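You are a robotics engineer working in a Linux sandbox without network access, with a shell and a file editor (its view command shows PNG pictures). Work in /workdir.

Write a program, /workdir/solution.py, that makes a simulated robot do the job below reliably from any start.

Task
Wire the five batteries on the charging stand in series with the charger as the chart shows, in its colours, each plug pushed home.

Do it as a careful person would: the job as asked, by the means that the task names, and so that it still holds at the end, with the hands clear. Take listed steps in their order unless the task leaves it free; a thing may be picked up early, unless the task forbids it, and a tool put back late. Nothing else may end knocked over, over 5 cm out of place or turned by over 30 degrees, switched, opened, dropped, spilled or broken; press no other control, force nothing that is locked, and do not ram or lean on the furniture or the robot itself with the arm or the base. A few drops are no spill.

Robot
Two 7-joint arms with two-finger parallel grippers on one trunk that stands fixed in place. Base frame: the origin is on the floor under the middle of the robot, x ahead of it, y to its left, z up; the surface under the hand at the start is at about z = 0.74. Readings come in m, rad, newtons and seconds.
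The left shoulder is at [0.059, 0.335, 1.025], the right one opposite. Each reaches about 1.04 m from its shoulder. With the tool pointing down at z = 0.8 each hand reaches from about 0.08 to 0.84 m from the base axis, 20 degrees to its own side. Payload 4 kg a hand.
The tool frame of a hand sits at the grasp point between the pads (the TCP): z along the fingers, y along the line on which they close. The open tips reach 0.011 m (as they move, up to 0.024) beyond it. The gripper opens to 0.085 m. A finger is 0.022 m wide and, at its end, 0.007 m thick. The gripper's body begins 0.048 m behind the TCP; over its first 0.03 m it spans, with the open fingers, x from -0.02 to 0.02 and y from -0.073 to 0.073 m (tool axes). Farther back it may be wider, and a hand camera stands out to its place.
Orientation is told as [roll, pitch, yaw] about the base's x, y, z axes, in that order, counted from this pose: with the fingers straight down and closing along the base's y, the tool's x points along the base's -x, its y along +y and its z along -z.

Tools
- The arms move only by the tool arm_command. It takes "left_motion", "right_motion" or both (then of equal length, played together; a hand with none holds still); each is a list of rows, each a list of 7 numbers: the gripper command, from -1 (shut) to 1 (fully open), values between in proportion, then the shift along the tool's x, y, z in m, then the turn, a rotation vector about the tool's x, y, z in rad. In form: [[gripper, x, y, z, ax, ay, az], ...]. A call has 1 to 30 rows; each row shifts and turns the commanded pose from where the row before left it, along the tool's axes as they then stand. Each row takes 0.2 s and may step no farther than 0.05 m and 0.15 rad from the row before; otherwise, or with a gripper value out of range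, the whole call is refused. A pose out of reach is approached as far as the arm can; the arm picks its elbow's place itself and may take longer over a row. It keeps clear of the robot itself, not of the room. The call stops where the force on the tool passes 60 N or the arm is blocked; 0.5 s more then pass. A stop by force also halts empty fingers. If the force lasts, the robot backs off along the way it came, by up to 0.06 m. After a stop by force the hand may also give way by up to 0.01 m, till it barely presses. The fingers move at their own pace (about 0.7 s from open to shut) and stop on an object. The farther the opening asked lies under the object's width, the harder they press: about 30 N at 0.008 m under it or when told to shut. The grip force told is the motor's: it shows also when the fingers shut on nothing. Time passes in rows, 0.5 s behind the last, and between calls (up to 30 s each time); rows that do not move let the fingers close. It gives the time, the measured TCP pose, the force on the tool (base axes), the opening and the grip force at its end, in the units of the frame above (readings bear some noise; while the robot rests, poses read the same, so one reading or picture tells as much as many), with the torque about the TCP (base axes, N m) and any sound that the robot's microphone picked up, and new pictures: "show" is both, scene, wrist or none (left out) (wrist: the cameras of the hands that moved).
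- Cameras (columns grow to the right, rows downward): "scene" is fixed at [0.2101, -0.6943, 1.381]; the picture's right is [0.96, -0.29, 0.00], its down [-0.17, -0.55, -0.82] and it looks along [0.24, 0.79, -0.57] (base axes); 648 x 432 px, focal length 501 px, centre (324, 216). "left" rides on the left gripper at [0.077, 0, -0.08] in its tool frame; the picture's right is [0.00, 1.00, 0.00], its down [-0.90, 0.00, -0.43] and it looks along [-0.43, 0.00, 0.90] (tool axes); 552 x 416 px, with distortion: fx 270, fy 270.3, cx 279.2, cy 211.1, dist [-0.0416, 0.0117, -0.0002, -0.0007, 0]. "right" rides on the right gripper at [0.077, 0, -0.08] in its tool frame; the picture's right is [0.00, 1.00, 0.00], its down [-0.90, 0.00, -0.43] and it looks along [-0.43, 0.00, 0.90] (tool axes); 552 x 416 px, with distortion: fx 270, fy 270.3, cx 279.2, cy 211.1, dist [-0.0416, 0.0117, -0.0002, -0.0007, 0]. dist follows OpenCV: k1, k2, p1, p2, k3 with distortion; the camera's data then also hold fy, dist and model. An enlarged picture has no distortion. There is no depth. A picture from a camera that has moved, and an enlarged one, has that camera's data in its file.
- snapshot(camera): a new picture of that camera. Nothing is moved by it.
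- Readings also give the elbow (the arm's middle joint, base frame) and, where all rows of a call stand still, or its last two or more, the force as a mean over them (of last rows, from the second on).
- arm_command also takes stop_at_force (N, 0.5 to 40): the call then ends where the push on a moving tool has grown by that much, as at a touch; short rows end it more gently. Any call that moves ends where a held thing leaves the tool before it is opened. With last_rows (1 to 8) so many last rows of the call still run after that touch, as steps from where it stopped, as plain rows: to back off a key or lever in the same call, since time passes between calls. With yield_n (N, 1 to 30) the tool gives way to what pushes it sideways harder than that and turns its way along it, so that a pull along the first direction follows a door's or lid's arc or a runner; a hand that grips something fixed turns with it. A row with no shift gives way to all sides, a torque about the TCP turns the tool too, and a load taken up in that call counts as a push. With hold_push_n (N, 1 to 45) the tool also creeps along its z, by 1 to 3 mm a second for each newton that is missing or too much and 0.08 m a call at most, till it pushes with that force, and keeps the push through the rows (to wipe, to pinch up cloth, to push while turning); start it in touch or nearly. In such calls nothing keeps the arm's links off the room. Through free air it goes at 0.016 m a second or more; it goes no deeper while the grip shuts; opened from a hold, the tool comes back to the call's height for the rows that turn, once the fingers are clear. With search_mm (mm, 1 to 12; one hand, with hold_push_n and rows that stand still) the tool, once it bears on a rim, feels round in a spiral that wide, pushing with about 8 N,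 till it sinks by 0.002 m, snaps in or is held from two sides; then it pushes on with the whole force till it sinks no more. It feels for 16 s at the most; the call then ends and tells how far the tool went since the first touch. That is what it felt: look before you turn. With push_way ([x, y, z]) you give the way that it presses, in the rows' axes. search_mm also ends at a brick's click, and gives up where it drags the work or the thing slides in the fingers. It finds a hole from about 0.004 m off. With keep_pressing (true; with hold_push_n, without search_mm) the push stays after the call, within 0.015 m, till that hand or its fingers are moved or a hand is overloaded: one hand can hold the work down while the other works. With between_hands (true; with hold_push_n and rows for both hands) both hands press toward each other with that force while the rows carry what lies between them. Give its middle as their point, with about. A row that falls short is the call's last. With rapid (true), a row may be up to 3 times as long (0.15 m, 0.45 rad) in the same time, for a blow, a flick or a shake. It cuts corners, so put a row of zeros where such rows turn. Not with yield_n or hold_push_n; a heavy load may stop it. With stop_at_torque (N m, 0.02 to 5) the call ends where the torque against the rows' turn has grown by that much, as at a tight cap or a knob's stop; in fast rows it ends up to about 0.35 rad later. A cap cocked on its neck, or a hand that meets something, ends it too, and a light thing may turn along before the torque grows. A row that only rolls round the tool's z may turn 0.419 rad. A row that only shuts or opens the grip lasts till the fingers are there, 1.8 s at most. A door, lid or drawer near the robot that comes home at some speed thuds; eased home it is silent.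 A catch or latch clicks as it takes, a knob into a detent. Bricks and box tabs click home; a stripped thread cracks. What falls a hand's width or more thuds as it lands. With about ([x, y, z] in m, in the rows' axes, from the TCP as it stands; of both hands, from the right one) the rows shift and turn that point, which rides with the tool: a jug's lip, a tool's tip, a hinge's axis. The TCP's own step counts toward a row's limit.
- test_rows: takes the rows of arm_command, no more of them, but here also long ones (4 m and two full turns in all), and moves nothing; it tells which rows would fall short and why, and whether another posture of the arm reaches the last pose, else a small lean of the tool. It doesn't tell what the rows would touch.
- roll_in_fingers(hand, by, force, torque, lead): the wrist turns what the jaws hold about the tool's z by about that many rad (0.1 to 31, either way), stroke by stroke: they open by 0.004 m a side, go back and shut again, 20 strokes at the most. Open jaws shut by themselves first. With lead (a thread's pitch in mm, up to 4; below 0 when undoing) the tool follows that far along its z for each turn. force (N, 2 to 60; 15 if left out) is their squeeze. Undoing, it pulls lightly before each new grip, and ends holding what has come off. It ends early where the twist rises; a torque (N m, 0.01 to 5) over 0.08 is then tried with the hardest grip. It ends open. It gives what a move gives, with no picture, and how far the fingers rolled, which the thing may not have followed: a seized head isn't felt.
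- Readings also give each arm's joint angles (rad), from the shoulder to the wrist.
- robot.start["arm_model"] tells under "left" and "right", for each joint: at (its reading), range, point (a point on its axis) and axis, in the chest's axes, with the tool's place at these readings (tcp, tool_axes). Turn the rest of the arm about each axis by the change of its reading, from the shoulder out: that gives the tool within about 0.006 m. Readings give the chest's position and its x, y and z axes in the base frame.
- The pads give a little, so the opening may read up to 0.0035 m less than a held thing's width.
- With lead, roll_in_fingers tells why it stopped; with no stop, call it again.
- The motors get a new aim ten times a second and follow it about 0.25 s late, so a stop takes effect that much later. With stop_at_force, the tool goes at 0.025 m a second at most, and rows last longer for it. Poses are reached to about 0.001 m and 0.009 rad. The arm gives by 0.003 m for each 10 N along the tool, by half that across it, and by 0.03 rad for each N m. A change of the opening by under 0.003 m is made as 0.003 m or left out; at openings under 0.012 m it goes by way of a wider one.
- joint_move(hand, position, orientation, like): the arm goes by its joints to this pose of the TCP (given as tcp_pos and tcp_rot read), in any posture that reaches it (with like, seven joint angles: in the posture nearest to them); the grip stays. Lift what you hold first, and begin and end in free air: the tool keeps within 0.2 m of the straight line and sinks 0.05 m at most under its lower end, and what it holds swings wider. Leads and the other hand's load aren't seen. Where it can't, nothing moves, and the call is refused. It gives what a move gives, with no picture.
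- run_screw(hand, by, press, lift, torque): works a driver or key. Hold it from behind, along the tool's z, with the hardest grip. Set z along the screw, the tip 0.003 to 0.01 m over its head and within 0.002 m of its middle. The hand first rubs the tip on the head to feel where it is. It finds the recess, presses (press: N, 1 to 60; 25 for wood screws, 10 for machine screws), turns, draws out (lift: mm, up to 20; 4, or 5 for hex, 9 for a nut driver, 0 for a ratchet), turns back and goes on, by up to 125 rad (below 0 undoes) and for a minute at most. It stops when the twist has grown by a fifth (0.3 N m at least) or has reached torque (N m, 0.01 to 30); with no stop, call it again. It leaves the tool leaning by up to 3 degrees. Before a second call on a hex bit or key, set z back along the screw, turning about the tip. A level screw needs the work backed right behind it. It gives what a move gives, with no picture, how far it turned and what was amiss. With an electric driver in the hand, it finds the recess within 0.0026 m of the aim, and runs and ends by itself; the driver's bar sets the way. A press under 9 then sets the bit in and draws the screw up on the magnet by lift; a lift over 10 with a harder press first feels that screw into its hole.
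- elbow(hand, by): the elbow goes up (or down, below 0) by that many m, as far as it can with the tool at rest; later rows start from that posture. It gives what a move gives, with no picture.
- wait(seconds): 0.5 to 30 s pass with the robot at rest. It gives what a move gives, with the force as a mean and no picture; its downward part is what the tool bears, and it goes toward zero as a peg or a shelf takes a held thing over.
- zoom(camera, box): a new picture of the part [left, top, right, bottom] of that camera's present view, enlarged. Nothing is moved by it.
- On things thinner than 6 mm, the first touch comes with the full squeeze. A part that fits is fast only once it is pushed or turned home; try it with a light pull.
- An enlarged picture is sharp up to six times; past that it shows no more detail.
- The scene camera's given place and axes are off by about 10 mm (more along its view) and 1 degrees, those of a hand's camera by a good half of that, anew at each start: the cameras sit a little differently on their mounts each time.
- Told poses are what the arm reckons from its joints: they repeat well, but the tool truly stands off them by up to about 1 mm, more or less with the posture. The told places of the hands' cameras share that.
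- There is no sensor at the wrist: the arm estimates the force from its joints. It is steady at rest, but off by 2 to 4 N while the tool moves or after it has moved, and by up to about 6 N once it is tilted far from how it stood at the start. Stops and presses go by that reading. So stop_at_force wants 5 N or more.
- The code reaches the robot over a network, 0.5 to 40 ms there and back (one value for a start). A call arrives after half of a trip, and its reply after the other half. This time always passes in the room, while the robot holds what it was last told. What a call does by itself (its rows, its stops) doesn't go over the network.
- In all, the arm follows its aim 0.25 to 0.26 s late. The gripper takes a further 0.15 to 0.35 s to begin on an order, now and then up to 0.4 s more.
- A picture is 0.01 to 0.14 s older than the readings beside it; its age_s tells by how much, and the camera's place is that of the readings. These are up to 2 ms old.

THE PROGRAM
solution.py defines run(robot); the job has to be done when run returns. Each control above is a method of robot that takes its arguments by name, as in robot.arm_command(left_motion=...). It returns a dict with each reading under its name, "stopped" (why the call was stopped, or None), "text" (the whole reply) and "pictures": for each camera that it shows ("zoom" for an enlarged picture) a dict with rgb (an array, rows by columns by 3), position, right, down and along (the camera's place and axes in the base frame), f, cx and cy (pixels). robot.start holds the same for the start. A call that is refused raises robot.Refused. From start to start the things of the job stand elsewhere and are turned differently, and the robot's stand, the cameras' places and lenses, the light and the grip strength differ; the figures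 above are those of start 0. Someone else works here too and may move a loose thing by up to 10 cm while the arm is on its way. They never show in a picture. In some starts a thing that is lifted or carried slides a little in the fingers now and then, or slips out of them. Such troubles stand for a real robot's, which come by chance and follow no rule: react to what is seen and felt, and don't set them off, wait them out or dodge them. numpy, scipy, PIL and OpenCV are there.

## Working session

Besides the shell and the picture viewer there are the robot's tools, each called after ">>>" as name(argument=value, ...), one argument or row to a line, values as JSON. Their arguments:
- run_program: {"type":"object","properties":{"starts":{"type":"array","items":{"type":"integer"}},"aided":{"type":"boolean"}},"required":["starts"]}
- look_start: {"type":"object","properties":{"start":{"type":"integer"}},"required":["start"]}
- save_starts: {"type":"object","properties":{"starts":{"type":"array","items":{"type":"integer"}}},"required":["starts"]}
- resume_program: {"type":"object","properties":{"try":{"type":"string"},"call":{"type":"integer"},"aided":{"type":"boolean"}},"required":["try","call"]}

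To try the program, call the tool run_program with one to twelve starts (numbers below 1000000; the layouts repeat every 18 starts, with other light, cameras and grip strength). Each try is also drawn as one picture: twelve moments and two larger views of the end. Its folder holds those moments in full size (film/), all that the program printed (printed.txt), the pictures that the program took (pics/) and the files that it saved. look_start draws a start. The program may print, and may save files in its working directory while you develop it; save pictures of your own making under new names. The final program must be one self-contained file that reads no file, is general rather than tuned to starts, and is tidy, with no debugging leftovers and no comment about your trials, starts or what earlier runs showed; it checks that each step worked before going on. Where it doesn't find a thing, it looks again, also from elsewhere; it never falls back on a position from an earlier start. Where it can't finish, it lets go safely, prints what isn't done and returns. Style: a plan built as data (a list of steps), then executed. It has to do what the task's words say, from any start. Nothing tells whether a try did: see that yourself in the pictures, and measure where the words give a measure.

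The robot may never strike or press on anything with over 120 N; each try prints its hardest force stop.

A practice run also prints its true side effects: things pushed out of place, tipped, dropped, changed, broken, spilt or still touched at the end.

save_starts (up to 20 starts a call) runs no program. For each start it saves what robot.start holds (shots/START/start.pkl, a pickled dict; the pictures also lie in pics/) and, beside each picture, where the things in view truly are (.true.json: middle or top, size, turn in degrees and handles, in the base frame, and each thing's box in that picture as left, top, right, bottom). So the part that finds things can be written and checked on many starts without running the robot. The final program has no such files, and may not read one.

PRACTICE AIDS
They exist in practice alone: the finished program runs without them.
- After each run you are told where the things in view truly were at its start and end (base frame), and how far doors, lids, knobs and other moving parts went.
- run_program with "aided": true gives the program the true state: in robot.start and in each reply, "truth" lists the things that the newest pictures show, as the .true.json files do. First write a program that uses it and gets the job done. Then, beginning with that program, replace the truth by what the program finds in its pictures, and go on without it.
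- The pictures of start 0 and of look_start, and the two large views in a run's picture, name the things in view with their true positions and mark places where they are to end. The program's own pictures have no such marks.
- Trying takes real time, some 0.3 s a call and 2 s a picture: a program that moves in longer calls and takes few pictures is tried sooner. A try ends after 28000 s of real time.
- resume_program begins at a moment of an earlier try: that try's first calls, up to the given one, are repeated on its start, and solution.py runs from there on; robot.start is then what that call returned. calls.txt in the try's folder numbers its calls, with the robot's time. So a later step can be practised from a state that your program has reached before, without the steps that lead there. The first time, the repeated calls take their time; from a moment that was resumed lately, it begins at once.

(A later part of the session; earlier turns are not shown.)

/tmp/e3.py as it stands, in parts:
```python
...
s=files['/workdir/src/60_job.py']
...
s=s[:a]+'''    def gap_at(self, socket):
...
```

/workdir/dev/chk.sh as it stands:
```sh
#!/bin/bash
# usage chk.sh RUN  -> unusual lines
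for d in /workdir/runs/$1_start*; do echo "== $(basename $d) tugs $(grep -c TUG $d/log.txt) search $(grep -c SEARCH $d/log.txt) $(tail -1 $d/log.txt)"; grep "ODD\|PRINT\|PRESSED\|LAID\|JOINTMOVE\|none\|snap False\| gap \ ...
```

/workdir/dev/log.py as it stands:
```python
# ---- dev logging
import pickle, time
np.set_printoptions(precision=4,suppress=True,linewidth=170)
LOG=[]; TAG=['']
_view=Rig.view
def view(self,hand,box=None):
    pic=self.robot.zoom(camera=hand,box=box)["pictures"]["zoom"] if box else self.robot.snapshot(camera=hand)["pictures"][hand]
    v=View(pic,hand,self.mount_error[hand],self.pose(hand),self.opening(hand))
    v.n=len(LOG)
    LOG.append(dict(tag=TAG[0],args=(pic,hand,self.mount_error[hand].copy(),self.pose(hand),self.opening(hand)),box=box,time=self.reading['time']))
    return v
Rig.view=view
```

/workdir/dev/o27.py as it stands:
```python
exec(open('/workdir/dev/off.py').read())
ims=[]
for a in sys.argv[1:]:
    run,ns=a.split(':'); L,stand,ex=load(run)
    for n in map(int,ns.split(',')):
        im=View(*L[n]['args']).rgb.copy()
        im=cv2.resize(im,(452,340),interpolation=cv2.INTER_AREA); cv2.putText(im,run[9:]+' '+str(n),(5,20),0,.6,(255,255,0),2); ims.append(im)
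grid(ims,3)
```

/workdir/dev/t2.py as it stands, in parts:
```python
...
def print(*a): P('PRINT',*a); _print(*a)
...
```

```bash
cd /workdir; bash dev/chk.sh 028 150; grep -v "  mv \| gap .* 0.0$\| scene" runs/028_start31136/log.txt | sed -n '/-> [57] /,/-> [23] /p' | cut -c1-175
```

```text
== 028_start30091 tugs 7 search 1 [ 895s c503 v135] real 1171
== 028_start31009 tugs 4 search 0 [ 862s c514 v138] real 1150
[ 193s c120 v34]   ODD l err [-0.3 -1.4  4.6] F [-2.1  1.7  7.6] op 0.0242 gf 0.0   [0.347, 0.993, -0.524, 1.333, 0.745, 0.871, 1.951]
[ 195s c122 v34]   ODD l err [ 0.7  1.4 -4.4] F [0.7 0.3 0.1] op 0.0242 gf 0.2   [0.333, 0.888, -0.569, 1.328, 0.688, 0.984, 1.981]
[ 195s c122 v34] PRINT The blue plug for minus of battery 3: something is in the way of the fingers. Looking again.
[ 218s c133 v37]   ODD l err [96.4  0.4  4.5] F [4.2 0.6 1.4] op 0.0031 gf 31.7 stopped in row 20 (left hand): the force on the tool changed by as muc
[ 225s c136 v37]   ODD l err [  8.5   4.6 -73.7] F [ 4.6  1.2 -2.8] op 0.0215 gf 0.0 stopped in row 12 (left hand): the force on the tool changed by a
[ 227s c137 v37]   ODD l err [ 13.6   7.  -61.4] F [ 4.8  1.6 -4.4] op 0.0215 gf 0.1 stopped in row 5 (left hand): the force on the tool changed by as
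[ 232s c138 v37]   ODD l err [-3.6 -1.6  1.6] F [-0.6  1.5  1.3] op 0.0215 gf 0.1   [0.316, 0.929, -0.578, 1.452, 0.574, 0.934, 1.885]
[ 286s c162 v41] LAID
[ 351s c188 v48]   ODD l err [-0.1 -1.2  3.5] F [-2.   1.9  8.6] op 0.0207 gf 0.0   [0.478, 0.962, -0.349, 1.342, 0.627, 0.869, 1.604]
[ 354s c190 v48]   ODD l err [ 0.1  1.8 -3.3] F [ 1.5  1.8 -0.9] op 0.0137 gf 31.9   [0.475, 0.93, -0.37, 1.326, 0.604, 0.934, 1.627]
[ 801s c460 v112] gap 6 blue 0.6
[ 803s c463 v114] gap 6 blue 0.6
[ 822s c476 v114] PRESSED 6 2
== 028_start31014 tugs 0 search 1 [ 677s c437 v117] real 942
[ 242s c143 v37]   ODD r err [-0.8  0.4  2.9] F [ 0.4 -1.5  7. ] op 0.0209 gf 1.0   [0.84, 1.035, -0.745, 1.543, 1.349, 0.977, 1.241]
[ 634s c402 v103] gap 9 black 0.5
[ 636s c405 v105] gap 9 black 0.5
[ 655s c418 v105] PRESSED 9 2
== 028_start31027 tugs 3 search 0 [ 758s c451 v123] real 1065
[ 207s c123 v33]   ODD l err [ 5.6  3.6 -0.7] F [ 3.1  2.9 -1.3] op 0.0036 gf 29.1 stopped in row 28 (left hand): the force on the tool changed by as 
[ 212s c125 v33]   ODD l err [-2.8 -1.1  0.3] F [ 0.7  0.5 -2.6] op 0.0236 gf 0.1   [1.119, 0.878, 0.11, 1.229, 0.25, 1.037, 1.497]
== 028_start31036 tugs 4 search 0 [ 805s c468 v125] real 1093
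[ 525s c289 v59]   ODD l err [ 2.5 -1.6 -0.5] F [-0.5  0.2  0.4] op 0.0851 gf 0.0   [-0.545, 0.309, -0.061, 1.443, 0.019, 1.391, 2.429]
== 028_start31052 tugs 5 search 2 [ 947s c493 v132] real 1282
[   3s c2 v0] JOINTMOVE right [0.335, 0.775, 1.721, 1.482, -0.78, 1.74, -3.061]
[ 104s c48 v21]   ODD l err [-1.1 -0.9  4.2] F [-2.4  0.7  6. ] op 0.0204 gf 0.1   [1.035, 0.864, 0.049, 1.566, 0.478, 0.815, 1.094]
[ 106s c50 v21]   ODD l err [ 0.4  0.3 -3.4] F [ 0.4  0.8 -2.5] op 0.0235 gf 0.0   [1.063, 0.768, 0.014, 1.515, 0.449, 0.974, 1.117]
[ 106s c50 v21] PRINT The blue plug for plus of battery 3: something is in the way of the fingers. Looking again.
== 028_start31074 tugs 1 search 1 [ 652s c421 v116] real 932
== 028_start31096 tugs 2 search 1 [ 714s c444 v119] real 991
== 028_start31115 tugs 1 search 2 [ 654s c422 v116] real 909
[ 593s c348 v68]   ODD l err [ 4.3 -2.7  1.9] F [-0.5  0.  -0.3] op 0.0237 gf 0.1   [0.614, 0.506, 0.365, 1.796, -0.131, 0.609, -0.201]
== 028_start31136 tugs 10 search 2 [1329s c690 v161] real 1626
[ 360s c203 v41]   ODD r err [ 0.7 -0.5  1. ] F [2.1 1.3 0.9] op 0.014 gf 39.7 stopped in row 4 (right hand): the force on the tool changed by as muc 
[ 369s c206 v41] LAID
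[ 369s c206 v41] PRINT The blue plug for minus of battery 3: the plug did not snap home. Looking again.
[ 409s c221 v44]   ODD l err [ 0.2  0.2 -0.2] F [-1.2 -1.5  0.7] op 0.0228 gf 0.1  heard: thud 
[ 508s c259 v51] LAID
[ 630s c303 v61]   ODD r err [0.9 1.7 3.4] F [2.4 1.1 9.3] op 0.0 gf 32.2   [1.192, 1.075, 0.559, 1.168, -0.209, 1.204, -2.114]
[ 634s c305 v61]   ODD r err [-1.1 -2.7 -7.6] F [1.6 1.8 0.1] op 0.0228 gf 0.0   [1.197, 1.037, 0.564, 1.1, -0.201, 1.311, -2.119]
[ 640s c306 v61] PRINT The blue plug for minus of battery 3: the plug did not come up freely with the fingers. Looking again.
[ 736s c342 v68] LAID
[ 884s c397 v78]   ODD r err [ 3.8 -3.3 -1.4] F [ 0.1 -0.4 -3.7] op 0.0232 gf 0.0   [0.387, 0.948, -0.637, 1.025, 0.658, 1.189, 2.176]
== 028_start31155 tugs 2 search 0 [ 705s c440 v119] real 964
== 028_start31175 tugs 2 search 0 [ 688s c432 v119] real 978
[ 165s c94 v30] MOVE 2.2s blu(0.531,-0.025,0.746 y-20 p0 s0.89) -> 7 left cov None tilt 0.30 back 0.017 w 0.024 sh 0.0000 rev 0 dir 1 cost 0.02 
[ 175s c96 v31] again [-0.  -0.6  0. ] -0.01 0.84
[ 198s c111 v31] inserted snap True
[ 203s c117 v34] TUG 1.7s blu(0.609,0.053,0.747 y26 p0 s0.82) -> 5 left cov 0.025 pinch [0.5216 0.0051 0.7645] pull [-0.0919 -0.0919  0.    ] yaw 0.59 cost 3.26
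[ 238s c131 v37] TUG 3.1s blu(0.573,0.017,0.747 y2 p0 s0.83) -> 5 right cov 0.0 pinch [0.5101 0.0151 0.7645] pull [-0.1201 -0.0497  0.    ] yaw 3.17 cost 2.20
[ 284s c146 v40] MOVE 0.3s blu(0.515,-0.043,0.748 y-71 p0 s0.78) -> 5 right cov None tilt 0.30 back 0.017 w 0.024 sh 0.0000 rev 0 dir 1 cost 0.06 
[ 293s c148 v41] again [0.2 1.1 0. ] 0.01 0.87
[ 317s c159 v41] SEARCH time: 316.8 / left_tcp_pos: [0.4405, 0.5388, 1.0591] / left_tcp_rot: [0.003, 0.0, 1.201] / left_ft_force: [-0.8, -0.1, 2.1] / left_mean force: [-0.61, 
[ 360s c203 v41]   ODD r err [ 0.7 -0.5  1. ] F [2.1 1.3 0.9] op 0.014 gf 39.7 stopped in row 4 (right hand): the force on the tool changed by as muc  
[ 369s c206 v41] LAID
[ 369s c206 v41] PRINT The blue plug for minus of battery 3: the plug did not snap home. Looking again.
[ 374s c212 v44] TUG 2.1s blu(0.566,0.149,0.752 y55 p8 s0.83) -> 5 left cov 0.05 pinch [0.5506 0.1121 0.8135] pull [-0.04  0.    0.  ] yaw 4.24 cost 3.48
[ 409s c221 v44]   ODD l err [ 0.2  0.2 -0.2] F [-1.2 -1.5  0.7] op 0.0228 gf 0.1  heard: thud 
[ 420s c228 v47] TUG 2.5s blu(0.540,0.136,0.753 y57 p14 s0.74) -> 5 right cov 0.035 pinch [0.5016 0.1044 0.7961] pull [-0.037  -0.0153  0.    ] yaw 2.09 cost 2.26
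[ 462s c243 v50] MOVE 2.9s blu(0.502,0.114,0.747 y55 p0 s0.69) -> 5 left cov 0.015 tilt -0.35 back -0.004 w 0.021 sh 0.0015 rev 0 dir 0 cost 4.08 DRAW [-0.0233 -0.0091]
[ 480s c246 v51] again [-0.7  0.4  0. ] -0.03 0.84
[ 508s c259 v51] LAID
[ 514s c265 v54] TUG 2.7s blu(0.485,0.099,0.746 y66 p0 s0.64) -> 5 left cov 0.0 pinch [0.4669 0.0676 0.7907] pull [-0.0497 -0.1201  0.    ] yaw 4.38 cost 3.05
[ 563s c281 v57] TUG 3.6s blu(0.454,0.015,0.746 y122 p0 s0.79) -> 5 right cov None pinch [ 0.4597 -0.0161  0.7962] pull [-0.0153  0.037   0.    ] yaw 0.81 cost 2.48
[ 604s c296 v60] MOVE 3.4s blu(0.449,0.052,0.749 y103 p0 s0.73) -> 5 right cov None tilt -0.35 back -0.004 w 0.024 sh 0.0000 rev 0 dir 0 cost 3.70 
[ 625s c299 v61] again [ 1.1 -1.   0. ] -0.03 0.81
[ 630s c303 v61]   ODD r err [0.9 1.7 3.4] F [2.4 1.1 9.3] op 0.0 gf 32.2   [1.192, 1.075, 0.559, 1.168, -0.209, 1.204, -2.114]
[ 634s c305 v61]   ODD r err [-1.1 -2.7 -7.6] F [1.6 1.8 0.1] op 0.0228 gf 0.0   [1.197, 1.037, 0.564, 1.1, -0.201, 1.311, -2.119]
[ 640s c306 v61] PRINT The blue plug for minus of battery 3: the plug did not come up freely with the fingers. Looking again.
[ 652s c313 v64] TUG 3.0s blu(0.458,0.049,0.749 y106 p0 s0.73) -> 5 right cov None pinch [0.458  0.0159 0.8048] pull [-0.0153  0.037   0.    ] yaw 1.25 cost 2.73
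[ 687s c327 v67] MOVE 3.3s blu(0.468,0.091,0.748 y83 p0 s0.66) -> 5 left cov None tilt -0.35 back -0.004 w 0.024 sh 0.0000 rev 0 dir 0 cost 3.68 
[ 706s c330 v68] again [-1.  -0.1  0. ] -0.01 0.86
[ 736s c342 v68] LAID
[ 741s c348 v71] TUG 3.3s blu(0.449,-0.049,0.746 y133 p0 s0.83) -> 5 right cov None pinch [ 0.4661 -0.0758  0.8024] pull [-0.04  0.    0.  ] yaw 0.80 cost 2.67
[ 780s c363 v74] TUG 3.3s blu(0.429,-0.022,0.747 y106 p0 s0.81) -> 5 right cov None pinch [ 0.4695 -0.0088  0.7832] pull [ 0.0268 -0.0647  0.    ] yaw 2.63 cost 2.83
[ 822s c377 v77] MOVE 0.4s blu(0.483,-0.078,0.748 y148 p0 s0.82) -> 5 right cov None tilt 0.20 back 0.017 w 0.021 sh -0.0015 rev 0 dir 1 cost 0.36 
[ 838s c379 v78] again [ 1.3 -2.1  0. ] 0.00 0.59
[ 878s c391 v78] SEARCH time: 878.1 / left_tcp_pos: [0.4401, 0.5392, 1.0591] / left_tcp_rot: [-0.003, 0.0, 1.201] / left_ft_force: [-0.9, -1.3, 2.3] / left_mean force: [-1.01,
[ 884s c397 v78]   ODD r err [ 3.8 -3.3 -1.4] F [ 0.1 -0.4 -3.7] op 0.0232 gf 0.0   [0.387, 0.948, -0.637, 1.025, 0.658, 1.189, 2.176]
[ 884s c397 v78] inserted snap True
[ 894s c404 v81] MOVE 1.0s blu(0.522,0.315,0.747 y-8 p0 s0.91) -> 3 left cov None tilt 0.30 back 0.017 w 0.024 sh 0.0000 rev 0 dir 1 cost -0.03 
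```

```bash
cd /workdir && sed -n '/c148 v41/,/c203 v41/p' runs/028_start31136/log.txt | cut -c1-110 | sed -n '1,12p;22,24p;36,45p'; grep -h SEARCH runs/028_start31136/log.txt | cut -c1-20; grep "c159 v41" runs/028_start31136/log.txt | head -1 | cut -c1-300; python3 dev/o27.py 028_start31136:32,35,38,41,43,46,53,59,66,73,76,80
```

```text
[ 293s c148 v41] again [0.2 1.1 0. ] 0.01 0.87
[ 298s c151 v41]   mv r err [ 0.1 -0.1 -0.1] F [ 2.4  0.5 -0.7] op 0.014 gf 39.6   
[ 312s c158 v41]   mv r err [-17.1   0.1  -0. ] F [ 0.9 -0.6 -0.9] op 0.014 gf 39.6 stopped in row 5 (right ha
[ 317s c159 v41]   mv r err [0. 0. 0.] F [-0.9 -1.1 -1.3] op 0.014 gf 40.5 stopped in row 3 (right hand): it s
[ 317s c159 v41] SEARCH time: 316.8 / left_tcp_pos: [0.4405, 0.5388, 1.0591] / left_tcp_rot: [0.003, 0.0, 1.20
[ 318s c160 v41]   mv r err [-3.9  0.9  0.3] F [-5.8 -0.5  0.4] op 0.014 gf 39.8   
[ 318s c161 v41]   mv r err [-7.8  1.7 -0.1] F [-11.5  -1.9   2.2] op 0.014 gf 39.6   
[ 319s c162 v41]   mv r err [-10.9   3.1  -1.2] F [-16.5  -2.4   1.6] op 0.014 gf 39.2   
[ 320s c163 v41]   mv r err [-13.4   4.6  -2.2] F [-19.8  -2.3   1.3] op 0.014 gf 40.0   
[ 320s c164 v41]   mv r err [-14.7   5.9  -3.2] F [-19.7   0.1  -0.3] op 0.014 gf 39.4   
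[ 321s c165 v41]   mv r err [-15.8   6.2  -3.8] F [-21.3   0.4  -0.1] op 0.014 gf 39.5   
[ 322s c166 v41]   mv r err [-16.1   6.5  -4.1] F [-21.6   0.6   0.6] op 0.014 gf 40.1   
[ 329s c176 v41]   mv r err [-16.6   4.4  -5.3] F [-21.8  -1.2   0.2] op 0.014 gf 39.9   
[ 330s c177 v41]   mv r err [-16.7   5.3  -5.3] F [-22.9   0.4   0.8] op 0.014 gf 39.9   
[ 331s c178 v41]   mv r err [-16.3   5.6  -5.6] F [-21.9   0.8  -0.2] op 0.014 gf 39.3   
[ 340s c190 v41]   mv r err [-16.2   5.9  -5.8] F [-19.2   1.3  -2.8] op 0.014 gf 39.4   
[ 340s c191 v41]   mv r err [-17.7   5.9  -4.6] F [-23.9   0.3   0.6] op 0.014 gf 39.8   
[ 341s c192 v41]   mv r err [-16.7   5.8  -5. ] F [-21.9   1.9  -2.3] op 0.014 gf 39.9   
[ 342s c193 v41]   mv r err [-17.2   5.2  -4.8] F [-24.4  -0.7  -0.6] op 0.014 gf 40.0   
[ 343s c194 v41]   mv r err [-16.    6.   -5.7] F [-20.5   1.5  -0.9] op 0.014 gf 40.0   
[ 344s c195 v41]   mv r err [-17.    6.   -5.9] F [-22.4   0.5  -1.9] op 0.014 gf 39.9   
[ 344s c196 v41]   mv r err [-16.9   6.1  -5.6] F [-22.2   1.6  -1.9] op 0.014 gf 39.9   
[ 345s c197 v41]   mv r err [-0.5  0.  -0.2] F [ 0.2  1.7 -1.4] op 0.014 gf 40.2   
[ 360s c203 v41]   ODD r err [ 0.7 -0.5  1. ] F [2.1 1.3 0.9] op 0.014 gf 39.7 stopped in row 4 (right hand): 
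[ 317s c159 v41] SEA
[ 878s c391 v78] SEA
[ 317s c159 v41]   mv r err [0. 0. 0.] F [-0.9 -1.1 -1.3] op 0.014 gf 40.5 stopped in row 3 (right hand): it sank and bears again, or is held fro  
```

View /workdir/pics/m.png

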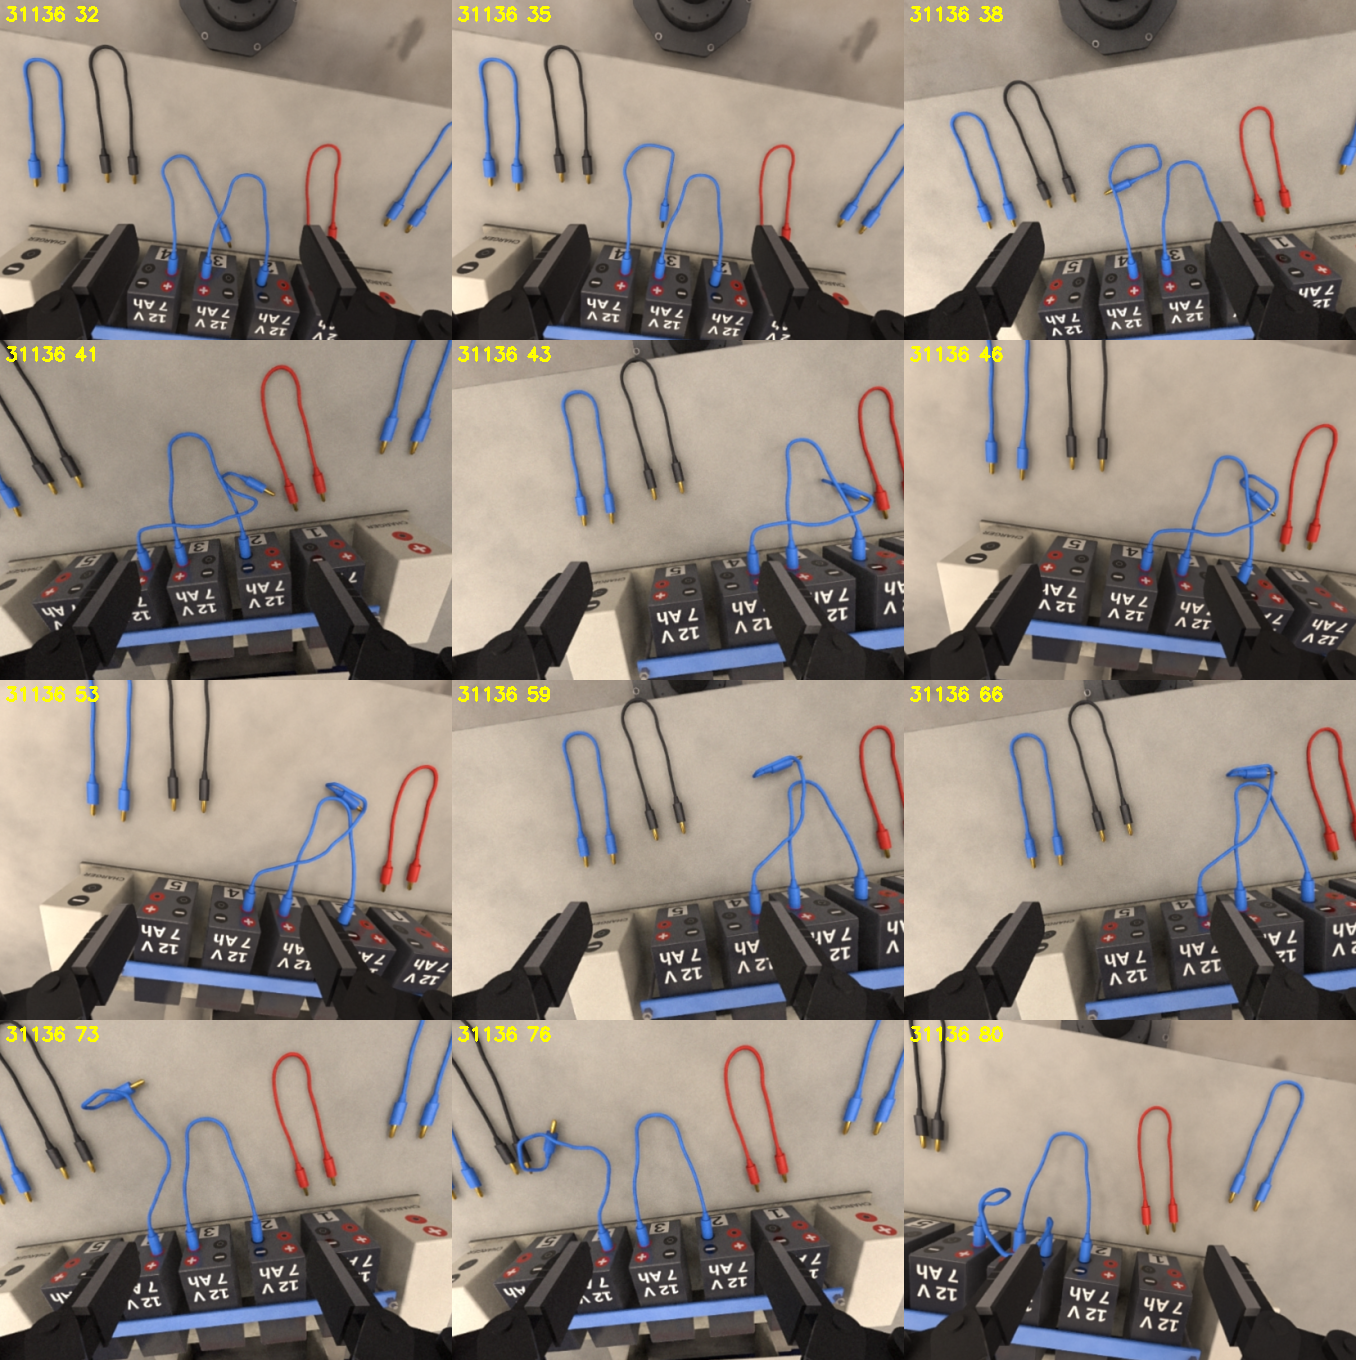

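```bash
cd /workdir && cat > dev/o39.py <<'E'
import glob,re,sys,numpy as np
rows=[]
for f in sorted(sum([glob.glob(f'/workdir/runs/{r}_start*/log.txt') for r in sys.argv[1:]],[])):
    cur=None
    for l in open(f):
        m=re.search(r'MOVE \S+ (\w+)\((\S+),(\S+),(\S+) y(\S+) p(\S+) s(\S+)\) -> (\d+) (\w+) cov (\S+) tilt (\S+) back (\S+) w (\S+) sh (\S+) rev (\d) dir 1',l)
        if m: cur=dict(run=f.split('/')[-2],m=m.groups(),search=0,n=0,first=None,again=None,t=l[:12],draw='DRAW' in l)
        elif cur and 'again [' in l: cur['again']=l.split('again')[1].strip()
        elif cur and 'SEARCH' in l: cur['search']=1
        elif cur and '  mv' in l:
            cur['n']+=1
            if cur['n']==2: cur['first']=float(re.search(r'err \[ *(\S+)',l)[1]); cur['gf']=re.search(r'gf (\S+)',l)[1]
        elif cur and ('inserted' in l or 'did not snap' in l or 'not find' in l):
            cur['ok']='True' in l; rows.append(cur); cur=None
        elif cur and ('PRINT' in l and 'inject' not in l or 'TUG' in l): cur=None
print(len(rows),'first',np.percentile([r['first'] for r in rows],[1,10,50,90,99]),'n',np.percentile([r['n'] for r in rows],[10,50,90,99]))
for r in rows:
    if r['search'] or not r['ok'] or r['n']>14:
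        m=r['m']; print(r['run'][4:],m[0],'z',m[3],'y',m[4],'p',m[5],'s',m[6],'->',m[7],m[8][0],'cov',m[9][:5],'t',m[10],'b',m[11],'sh',m[13],'rev',m[14],'D' if r['draw'] else ' ',r['again'],'first',r['first'],'gf',r['gf'],'n',r['n'],'S' if r['search'] else '','OK' if r['ok'] else 'NOSNAP')
E
python3 dev/o39.py 026 027 028
```

```text
423 first [-16.4    -6.28   -4.5    -3.6    -3.022] n [ 5.    6.    8.   16.34]
start17152 bla z 0.747 y 3 p 0 s 0.68 -> 11 r cov None t 0.30 b 0.017 sh 0.0000 rev 0   [-0.5 -0.7  0. ] -0.00 0.58 first -12.0 gf 25.9 n 9 S OK
start18161 blu z 0.747 y -69 p 0 s 0.67 -> 10 r cov None t 0.30 b 0.017 sh 0.0000 rev 0   [ 0.8 -1.   0. ] 0.01 0.61 first -16.2 gf 34.8 n 7 S OK
start20002 blu z 0.749 y 56 p 0 s 0.79 -> 2 l cov None t 0.30 b 0.017 sh 0.0000 rev 0   [ 0.1 -0.2  0. ] 0.01 0.75 first -15.7 gf 32.8 n 7 S OK
start20002 blu z 0.748 y 12 p 0 s 0.80 -> 8 r cov None t 0.20 b 0.017 sh 0.0000 rev 0   [-0.5 -0.9  0. ] 0.01 0.80 first -16.0 gf 33.1 n 7 S OK
start20002 red z 0.747 y -25 p 0 s 0.82 -> 1 l cov None t 0.42 b 0.017 sh 0.0000 rev 0   [-0.6 -0.   0. ] -0.02 0.77 first -15.4 gf 32.4 n 7 S OK
start20016 bla z 0.746 y 47 p -4 s 0.67 -> 11 r cov 0.0 t 0.12 b 0.017 sh 0.0015 rev 0 D [0.2 0.  0. ] -0.01 0.66 first -16.5 gf 25.5 n 7 S OK
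start21006 blu z 0.748 y -57 p 0 s 0.75 -> 10 r cov None t 0.30 b 0.017 sh 0.0000 rev 0   [0.3 0.4 0. ] 0.01 0.71 first -14.7 gf 36.5 n 7 S OK
start21006 bla z 0.746 y -124 p 0 s 0.80 -> 9 r cov None t 0.30 b 0.017 sh 0.0000 rev 0   [-1.2 -0.3  0. ] -0.01 0.66 first -2.4 gf 37.3 n 35  NOSNAP
start22016 blu z 0.749 y 39 p 0 s 0.78 -> 4 l cov None t 0.30 b 0.017 sh 0.0015 rev 0   [0.8 0.8 0. ] 0.00 0.79 first -10.4 gf 31.0 n 8 S OK
start22016 blu z 0.752 y -100 p -19 s 0.77 -> 10 r cov None t -0.04 b 0.021 sh 0.0000 rev 0   [0.4 0.1 0. ] -0.00 0.83 first -7.9 gf 31.4 n 17  OK
start30006 blu z 0.748 y -3 p 0 s 0.85 -> 6 l cov None t 0.30 b 0.017 sh 0.0000 rev 0   [0.1 1.1 0. ] 0.01 0.82 first -15.6 gf 28.9 n 7 S OK
start30006 blu z 0.747 y 90 p 0 s 0.92 -> 2 l cov None t 0.30 b 0.017 sh 0.0000 rev 0   [-1.  -0.6  0. ] -0.00 0.78 first -16.4 gf 28.9 n 11 S OK
start30024 blu z 0.748 y -3 p 0 s 0.86 -> 6 l cov None t 0.30 b 0.017 sh 0.0000 rev 0   [-0.4  0.4  0. ] -0.00 0.85 first -14.6 gf 22.7 n 8 S OK
start30072 blu z 0.749 y 35 p 0 s 0.79 -> 5 l cov 0.0 t 0.30 b 0.017 sh -0.0015 rev 0 D [0.3 0.5 0. ] -0.00 0.85 first -10.1 gf 27.8 n 8 S OK
start30072 blu z 0.747 y 0 p 0 s 0.91 -> 8 l cov None t 0.42 b 0.017 sh 0.0000 rev 0   [0.8 0.4 0. ] 0.01 0.66 first -14.3 gf 27.7 n 9 S OK
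start30091 blu z 0.749 y 109 p -3 s 0.92 -> 5 r cov None t 0.24 b 0.017 sh -0.0015 rev 0   [-3.2  2.7  0. ] -0.01 0.79 first -9.6 gf 33.7 n 18 S NOSNAP
start30091 blu z 0.749 y -65 p 0 s 0.87 -> 10 r cov None t 0.30 b 0.017 sh 0.0000 rev 0   [-0.2  0.7  0. ] -0.01 0.80 first -15.8 gf 34.1 n 7 S OK
start30091 blu z 0.748 y -31 p 0 s 0.65 -> 5 r cov 0.23 t 0.30 b 0.017 sh -0.0015 rev 0   [1.6 0.8 0. ] 0.01 0.75 first -4.8 gf 33.2 n 44  NOSNAP
start30155 blu z 0.747 y 74 p 0 s 0.92 -> 2 l cov None t 0.30 b 0.017 sh 0.0000 rev 0   [-0.1 -0.5  0. ] 0.00 0.82 first -14.6 gf 37.0 n 12 S OK
start30155 blu z 0.748 y -59 p 0 s 0.91 -> 10 r cov None t 0.30 b 0.017 sh 0.0000 rev 0   [-0.4 -0.   0. ] -0.01 0.80 first -16.4 gf 37.1 n 7 S OK
start30194 blu z 0.748 y -60 p 0 s 0.90 -> 10 r cov None t 0.30 b 0.017 sh 0.0000 rev 0   [-0.3 -0.   0. ] -0.00 0.84 first -18.3 gf 33.4 n 7 S OK
start30091 blu z 0.748 y -66 p 0 s 0.89 -> 10 r cov None t 0.30 b 0.017 sh 0.0000 rev 0   [ 0.2 -0.4  0. ] -0.00 0.84 first -13.8 gf 33.6 n 7 S OK
start31014 blu z 0.748 y 90 p 0 s 0.88 -> 2 l cov None t 0.30 b 0.017 sh 0.0000 rev 0   [-0.9 -0.4  0. ] 0.01 0.77 first -14.9 gf 25.8 n 12 S OK
start31052 blu z 0.753 y -101 p -19 s 0.91 -> 10 r cov None t 0.08 b 0.021 sh -0.0015 rev 0   [ 0.8 -0.5  0. ] -0.01 0.82 first -9.6 gf 35.2 n 8 S OK
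start31052 red z 0.749 y -79 p 0 s 0.81 -> 1 r cov 0.0 t 0.30 b 0.021 sh 0.0000 rev 0 D [ 0.6 -0.2  0. ] -0.00 0.79 first -11.5 gf 35.0 n 8 S OK
start31074 blu z 0.747 y -48 p 0 s 0.81 -> 10 r cov None t 0.30 b 0.017 sh 0.0000 rev 0   [-0.2  0.9  0. ] 0.00 0.61 first -14.5 gf 42.1 n 13 S OK
start31096 blu z 0.747 y -66 p 0 s 0.73 -> 10 r cov None t 0.30 b 0.017 sh 0.0000 rev 0   [ 1.3 -0.2  0. ] 0.01 0.62 first -14.3 gf 22.1 n 13 S OK
start31115 bla z 0.748 y -10 p 4 s 0.76 -> 11 r cov None t 0.38 b 0.017 sh 0.0000 rev 0   [0.6 0.5 0. ] 0.00 0.67 first -16.5 gf 34.9 n 14 S OK
start31115 red z 0.747 y -57 p 0 s 0.78 -> 1 l cov 0.0 t 0.30 b 0.017 sh 0.0000 rev 1 D [ 0.9 -1.3  0. ] -0.01 0.79 first -9.3 gf 34.6 n 6 S OK
start31136 blu z 0.748 y -71 p 0 s 0.78 -> 5 r cov None t 0.30 b 0.017 sh 0.0000 rev 0   [0.2 1.1 0. ] 0.01 0.87 first -17.1 gf 39.6 n 41 S NOSNAP
start31136 blu z 0.748 y 148 p 0 s 0.82 -> 5 r cov None t 0.20 b 0.017 sh -0.0015 rev 0   [ 1.3 -2.1  0. ] 0.00 0.59 first -11.2 gf 39.9 n 7 S OK
```

```bash
cd /workdir; wc -l src/*.py; cp -r src dev/src_v028; cat dev/build.sh; ls dev
```

```text
   91 src/10_head.py
  184 src/20_rig.py
  152 src/30_stand.py
  479 src/40_leads.py
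  272 src/50_grasp.py
  452 src/60_job.py
 1630 total
#!/bin/bash
cd /workdir; cat src/*.py > dev/lib.py
if [ -n "$1" ]; then cat dev/lib.py dev/log.py dev/$1.py > solution.py; else cp dev/lib.py solution.py; fi
python3 -m py_compile solution.py
ba0.py
ba1.py
base.py
build.sh
cal0.npy
chk.sh
clean.py
cov.py
e1.py
e2.py
e3.py
e4.py
e5.py
e6.py
geo.py
inj.py
lib.py
lib_021.py
log.py
mkx.py
mont.py
o1.py
o10.py
o11.py
o12.py
o13.py
o14.py
o15.py
o16.py
o17.py
o18.py
o19.py
o2.py
o20.py
o21.py
o22.py
o23.py
o24.py
o25.py
o26.py
o27.py
o28.py
o29.py
o3.py
o30.py
o31.py
o32.py
o33.py
o34.py
o35.py
o36.py
o37.py
o38.py
o39.py
o4.py
o5.py
o6.py
o7.py
o8.py
o9.py
off.py
solution_v022.py
src_v017
src_v018
src_v022
src_v027
src_v028
stat1.py
t1.py
t2.py
t3.py
x1.py
x2.py
x3.py
x4.py
x5.py
x6.py
xb.py
```

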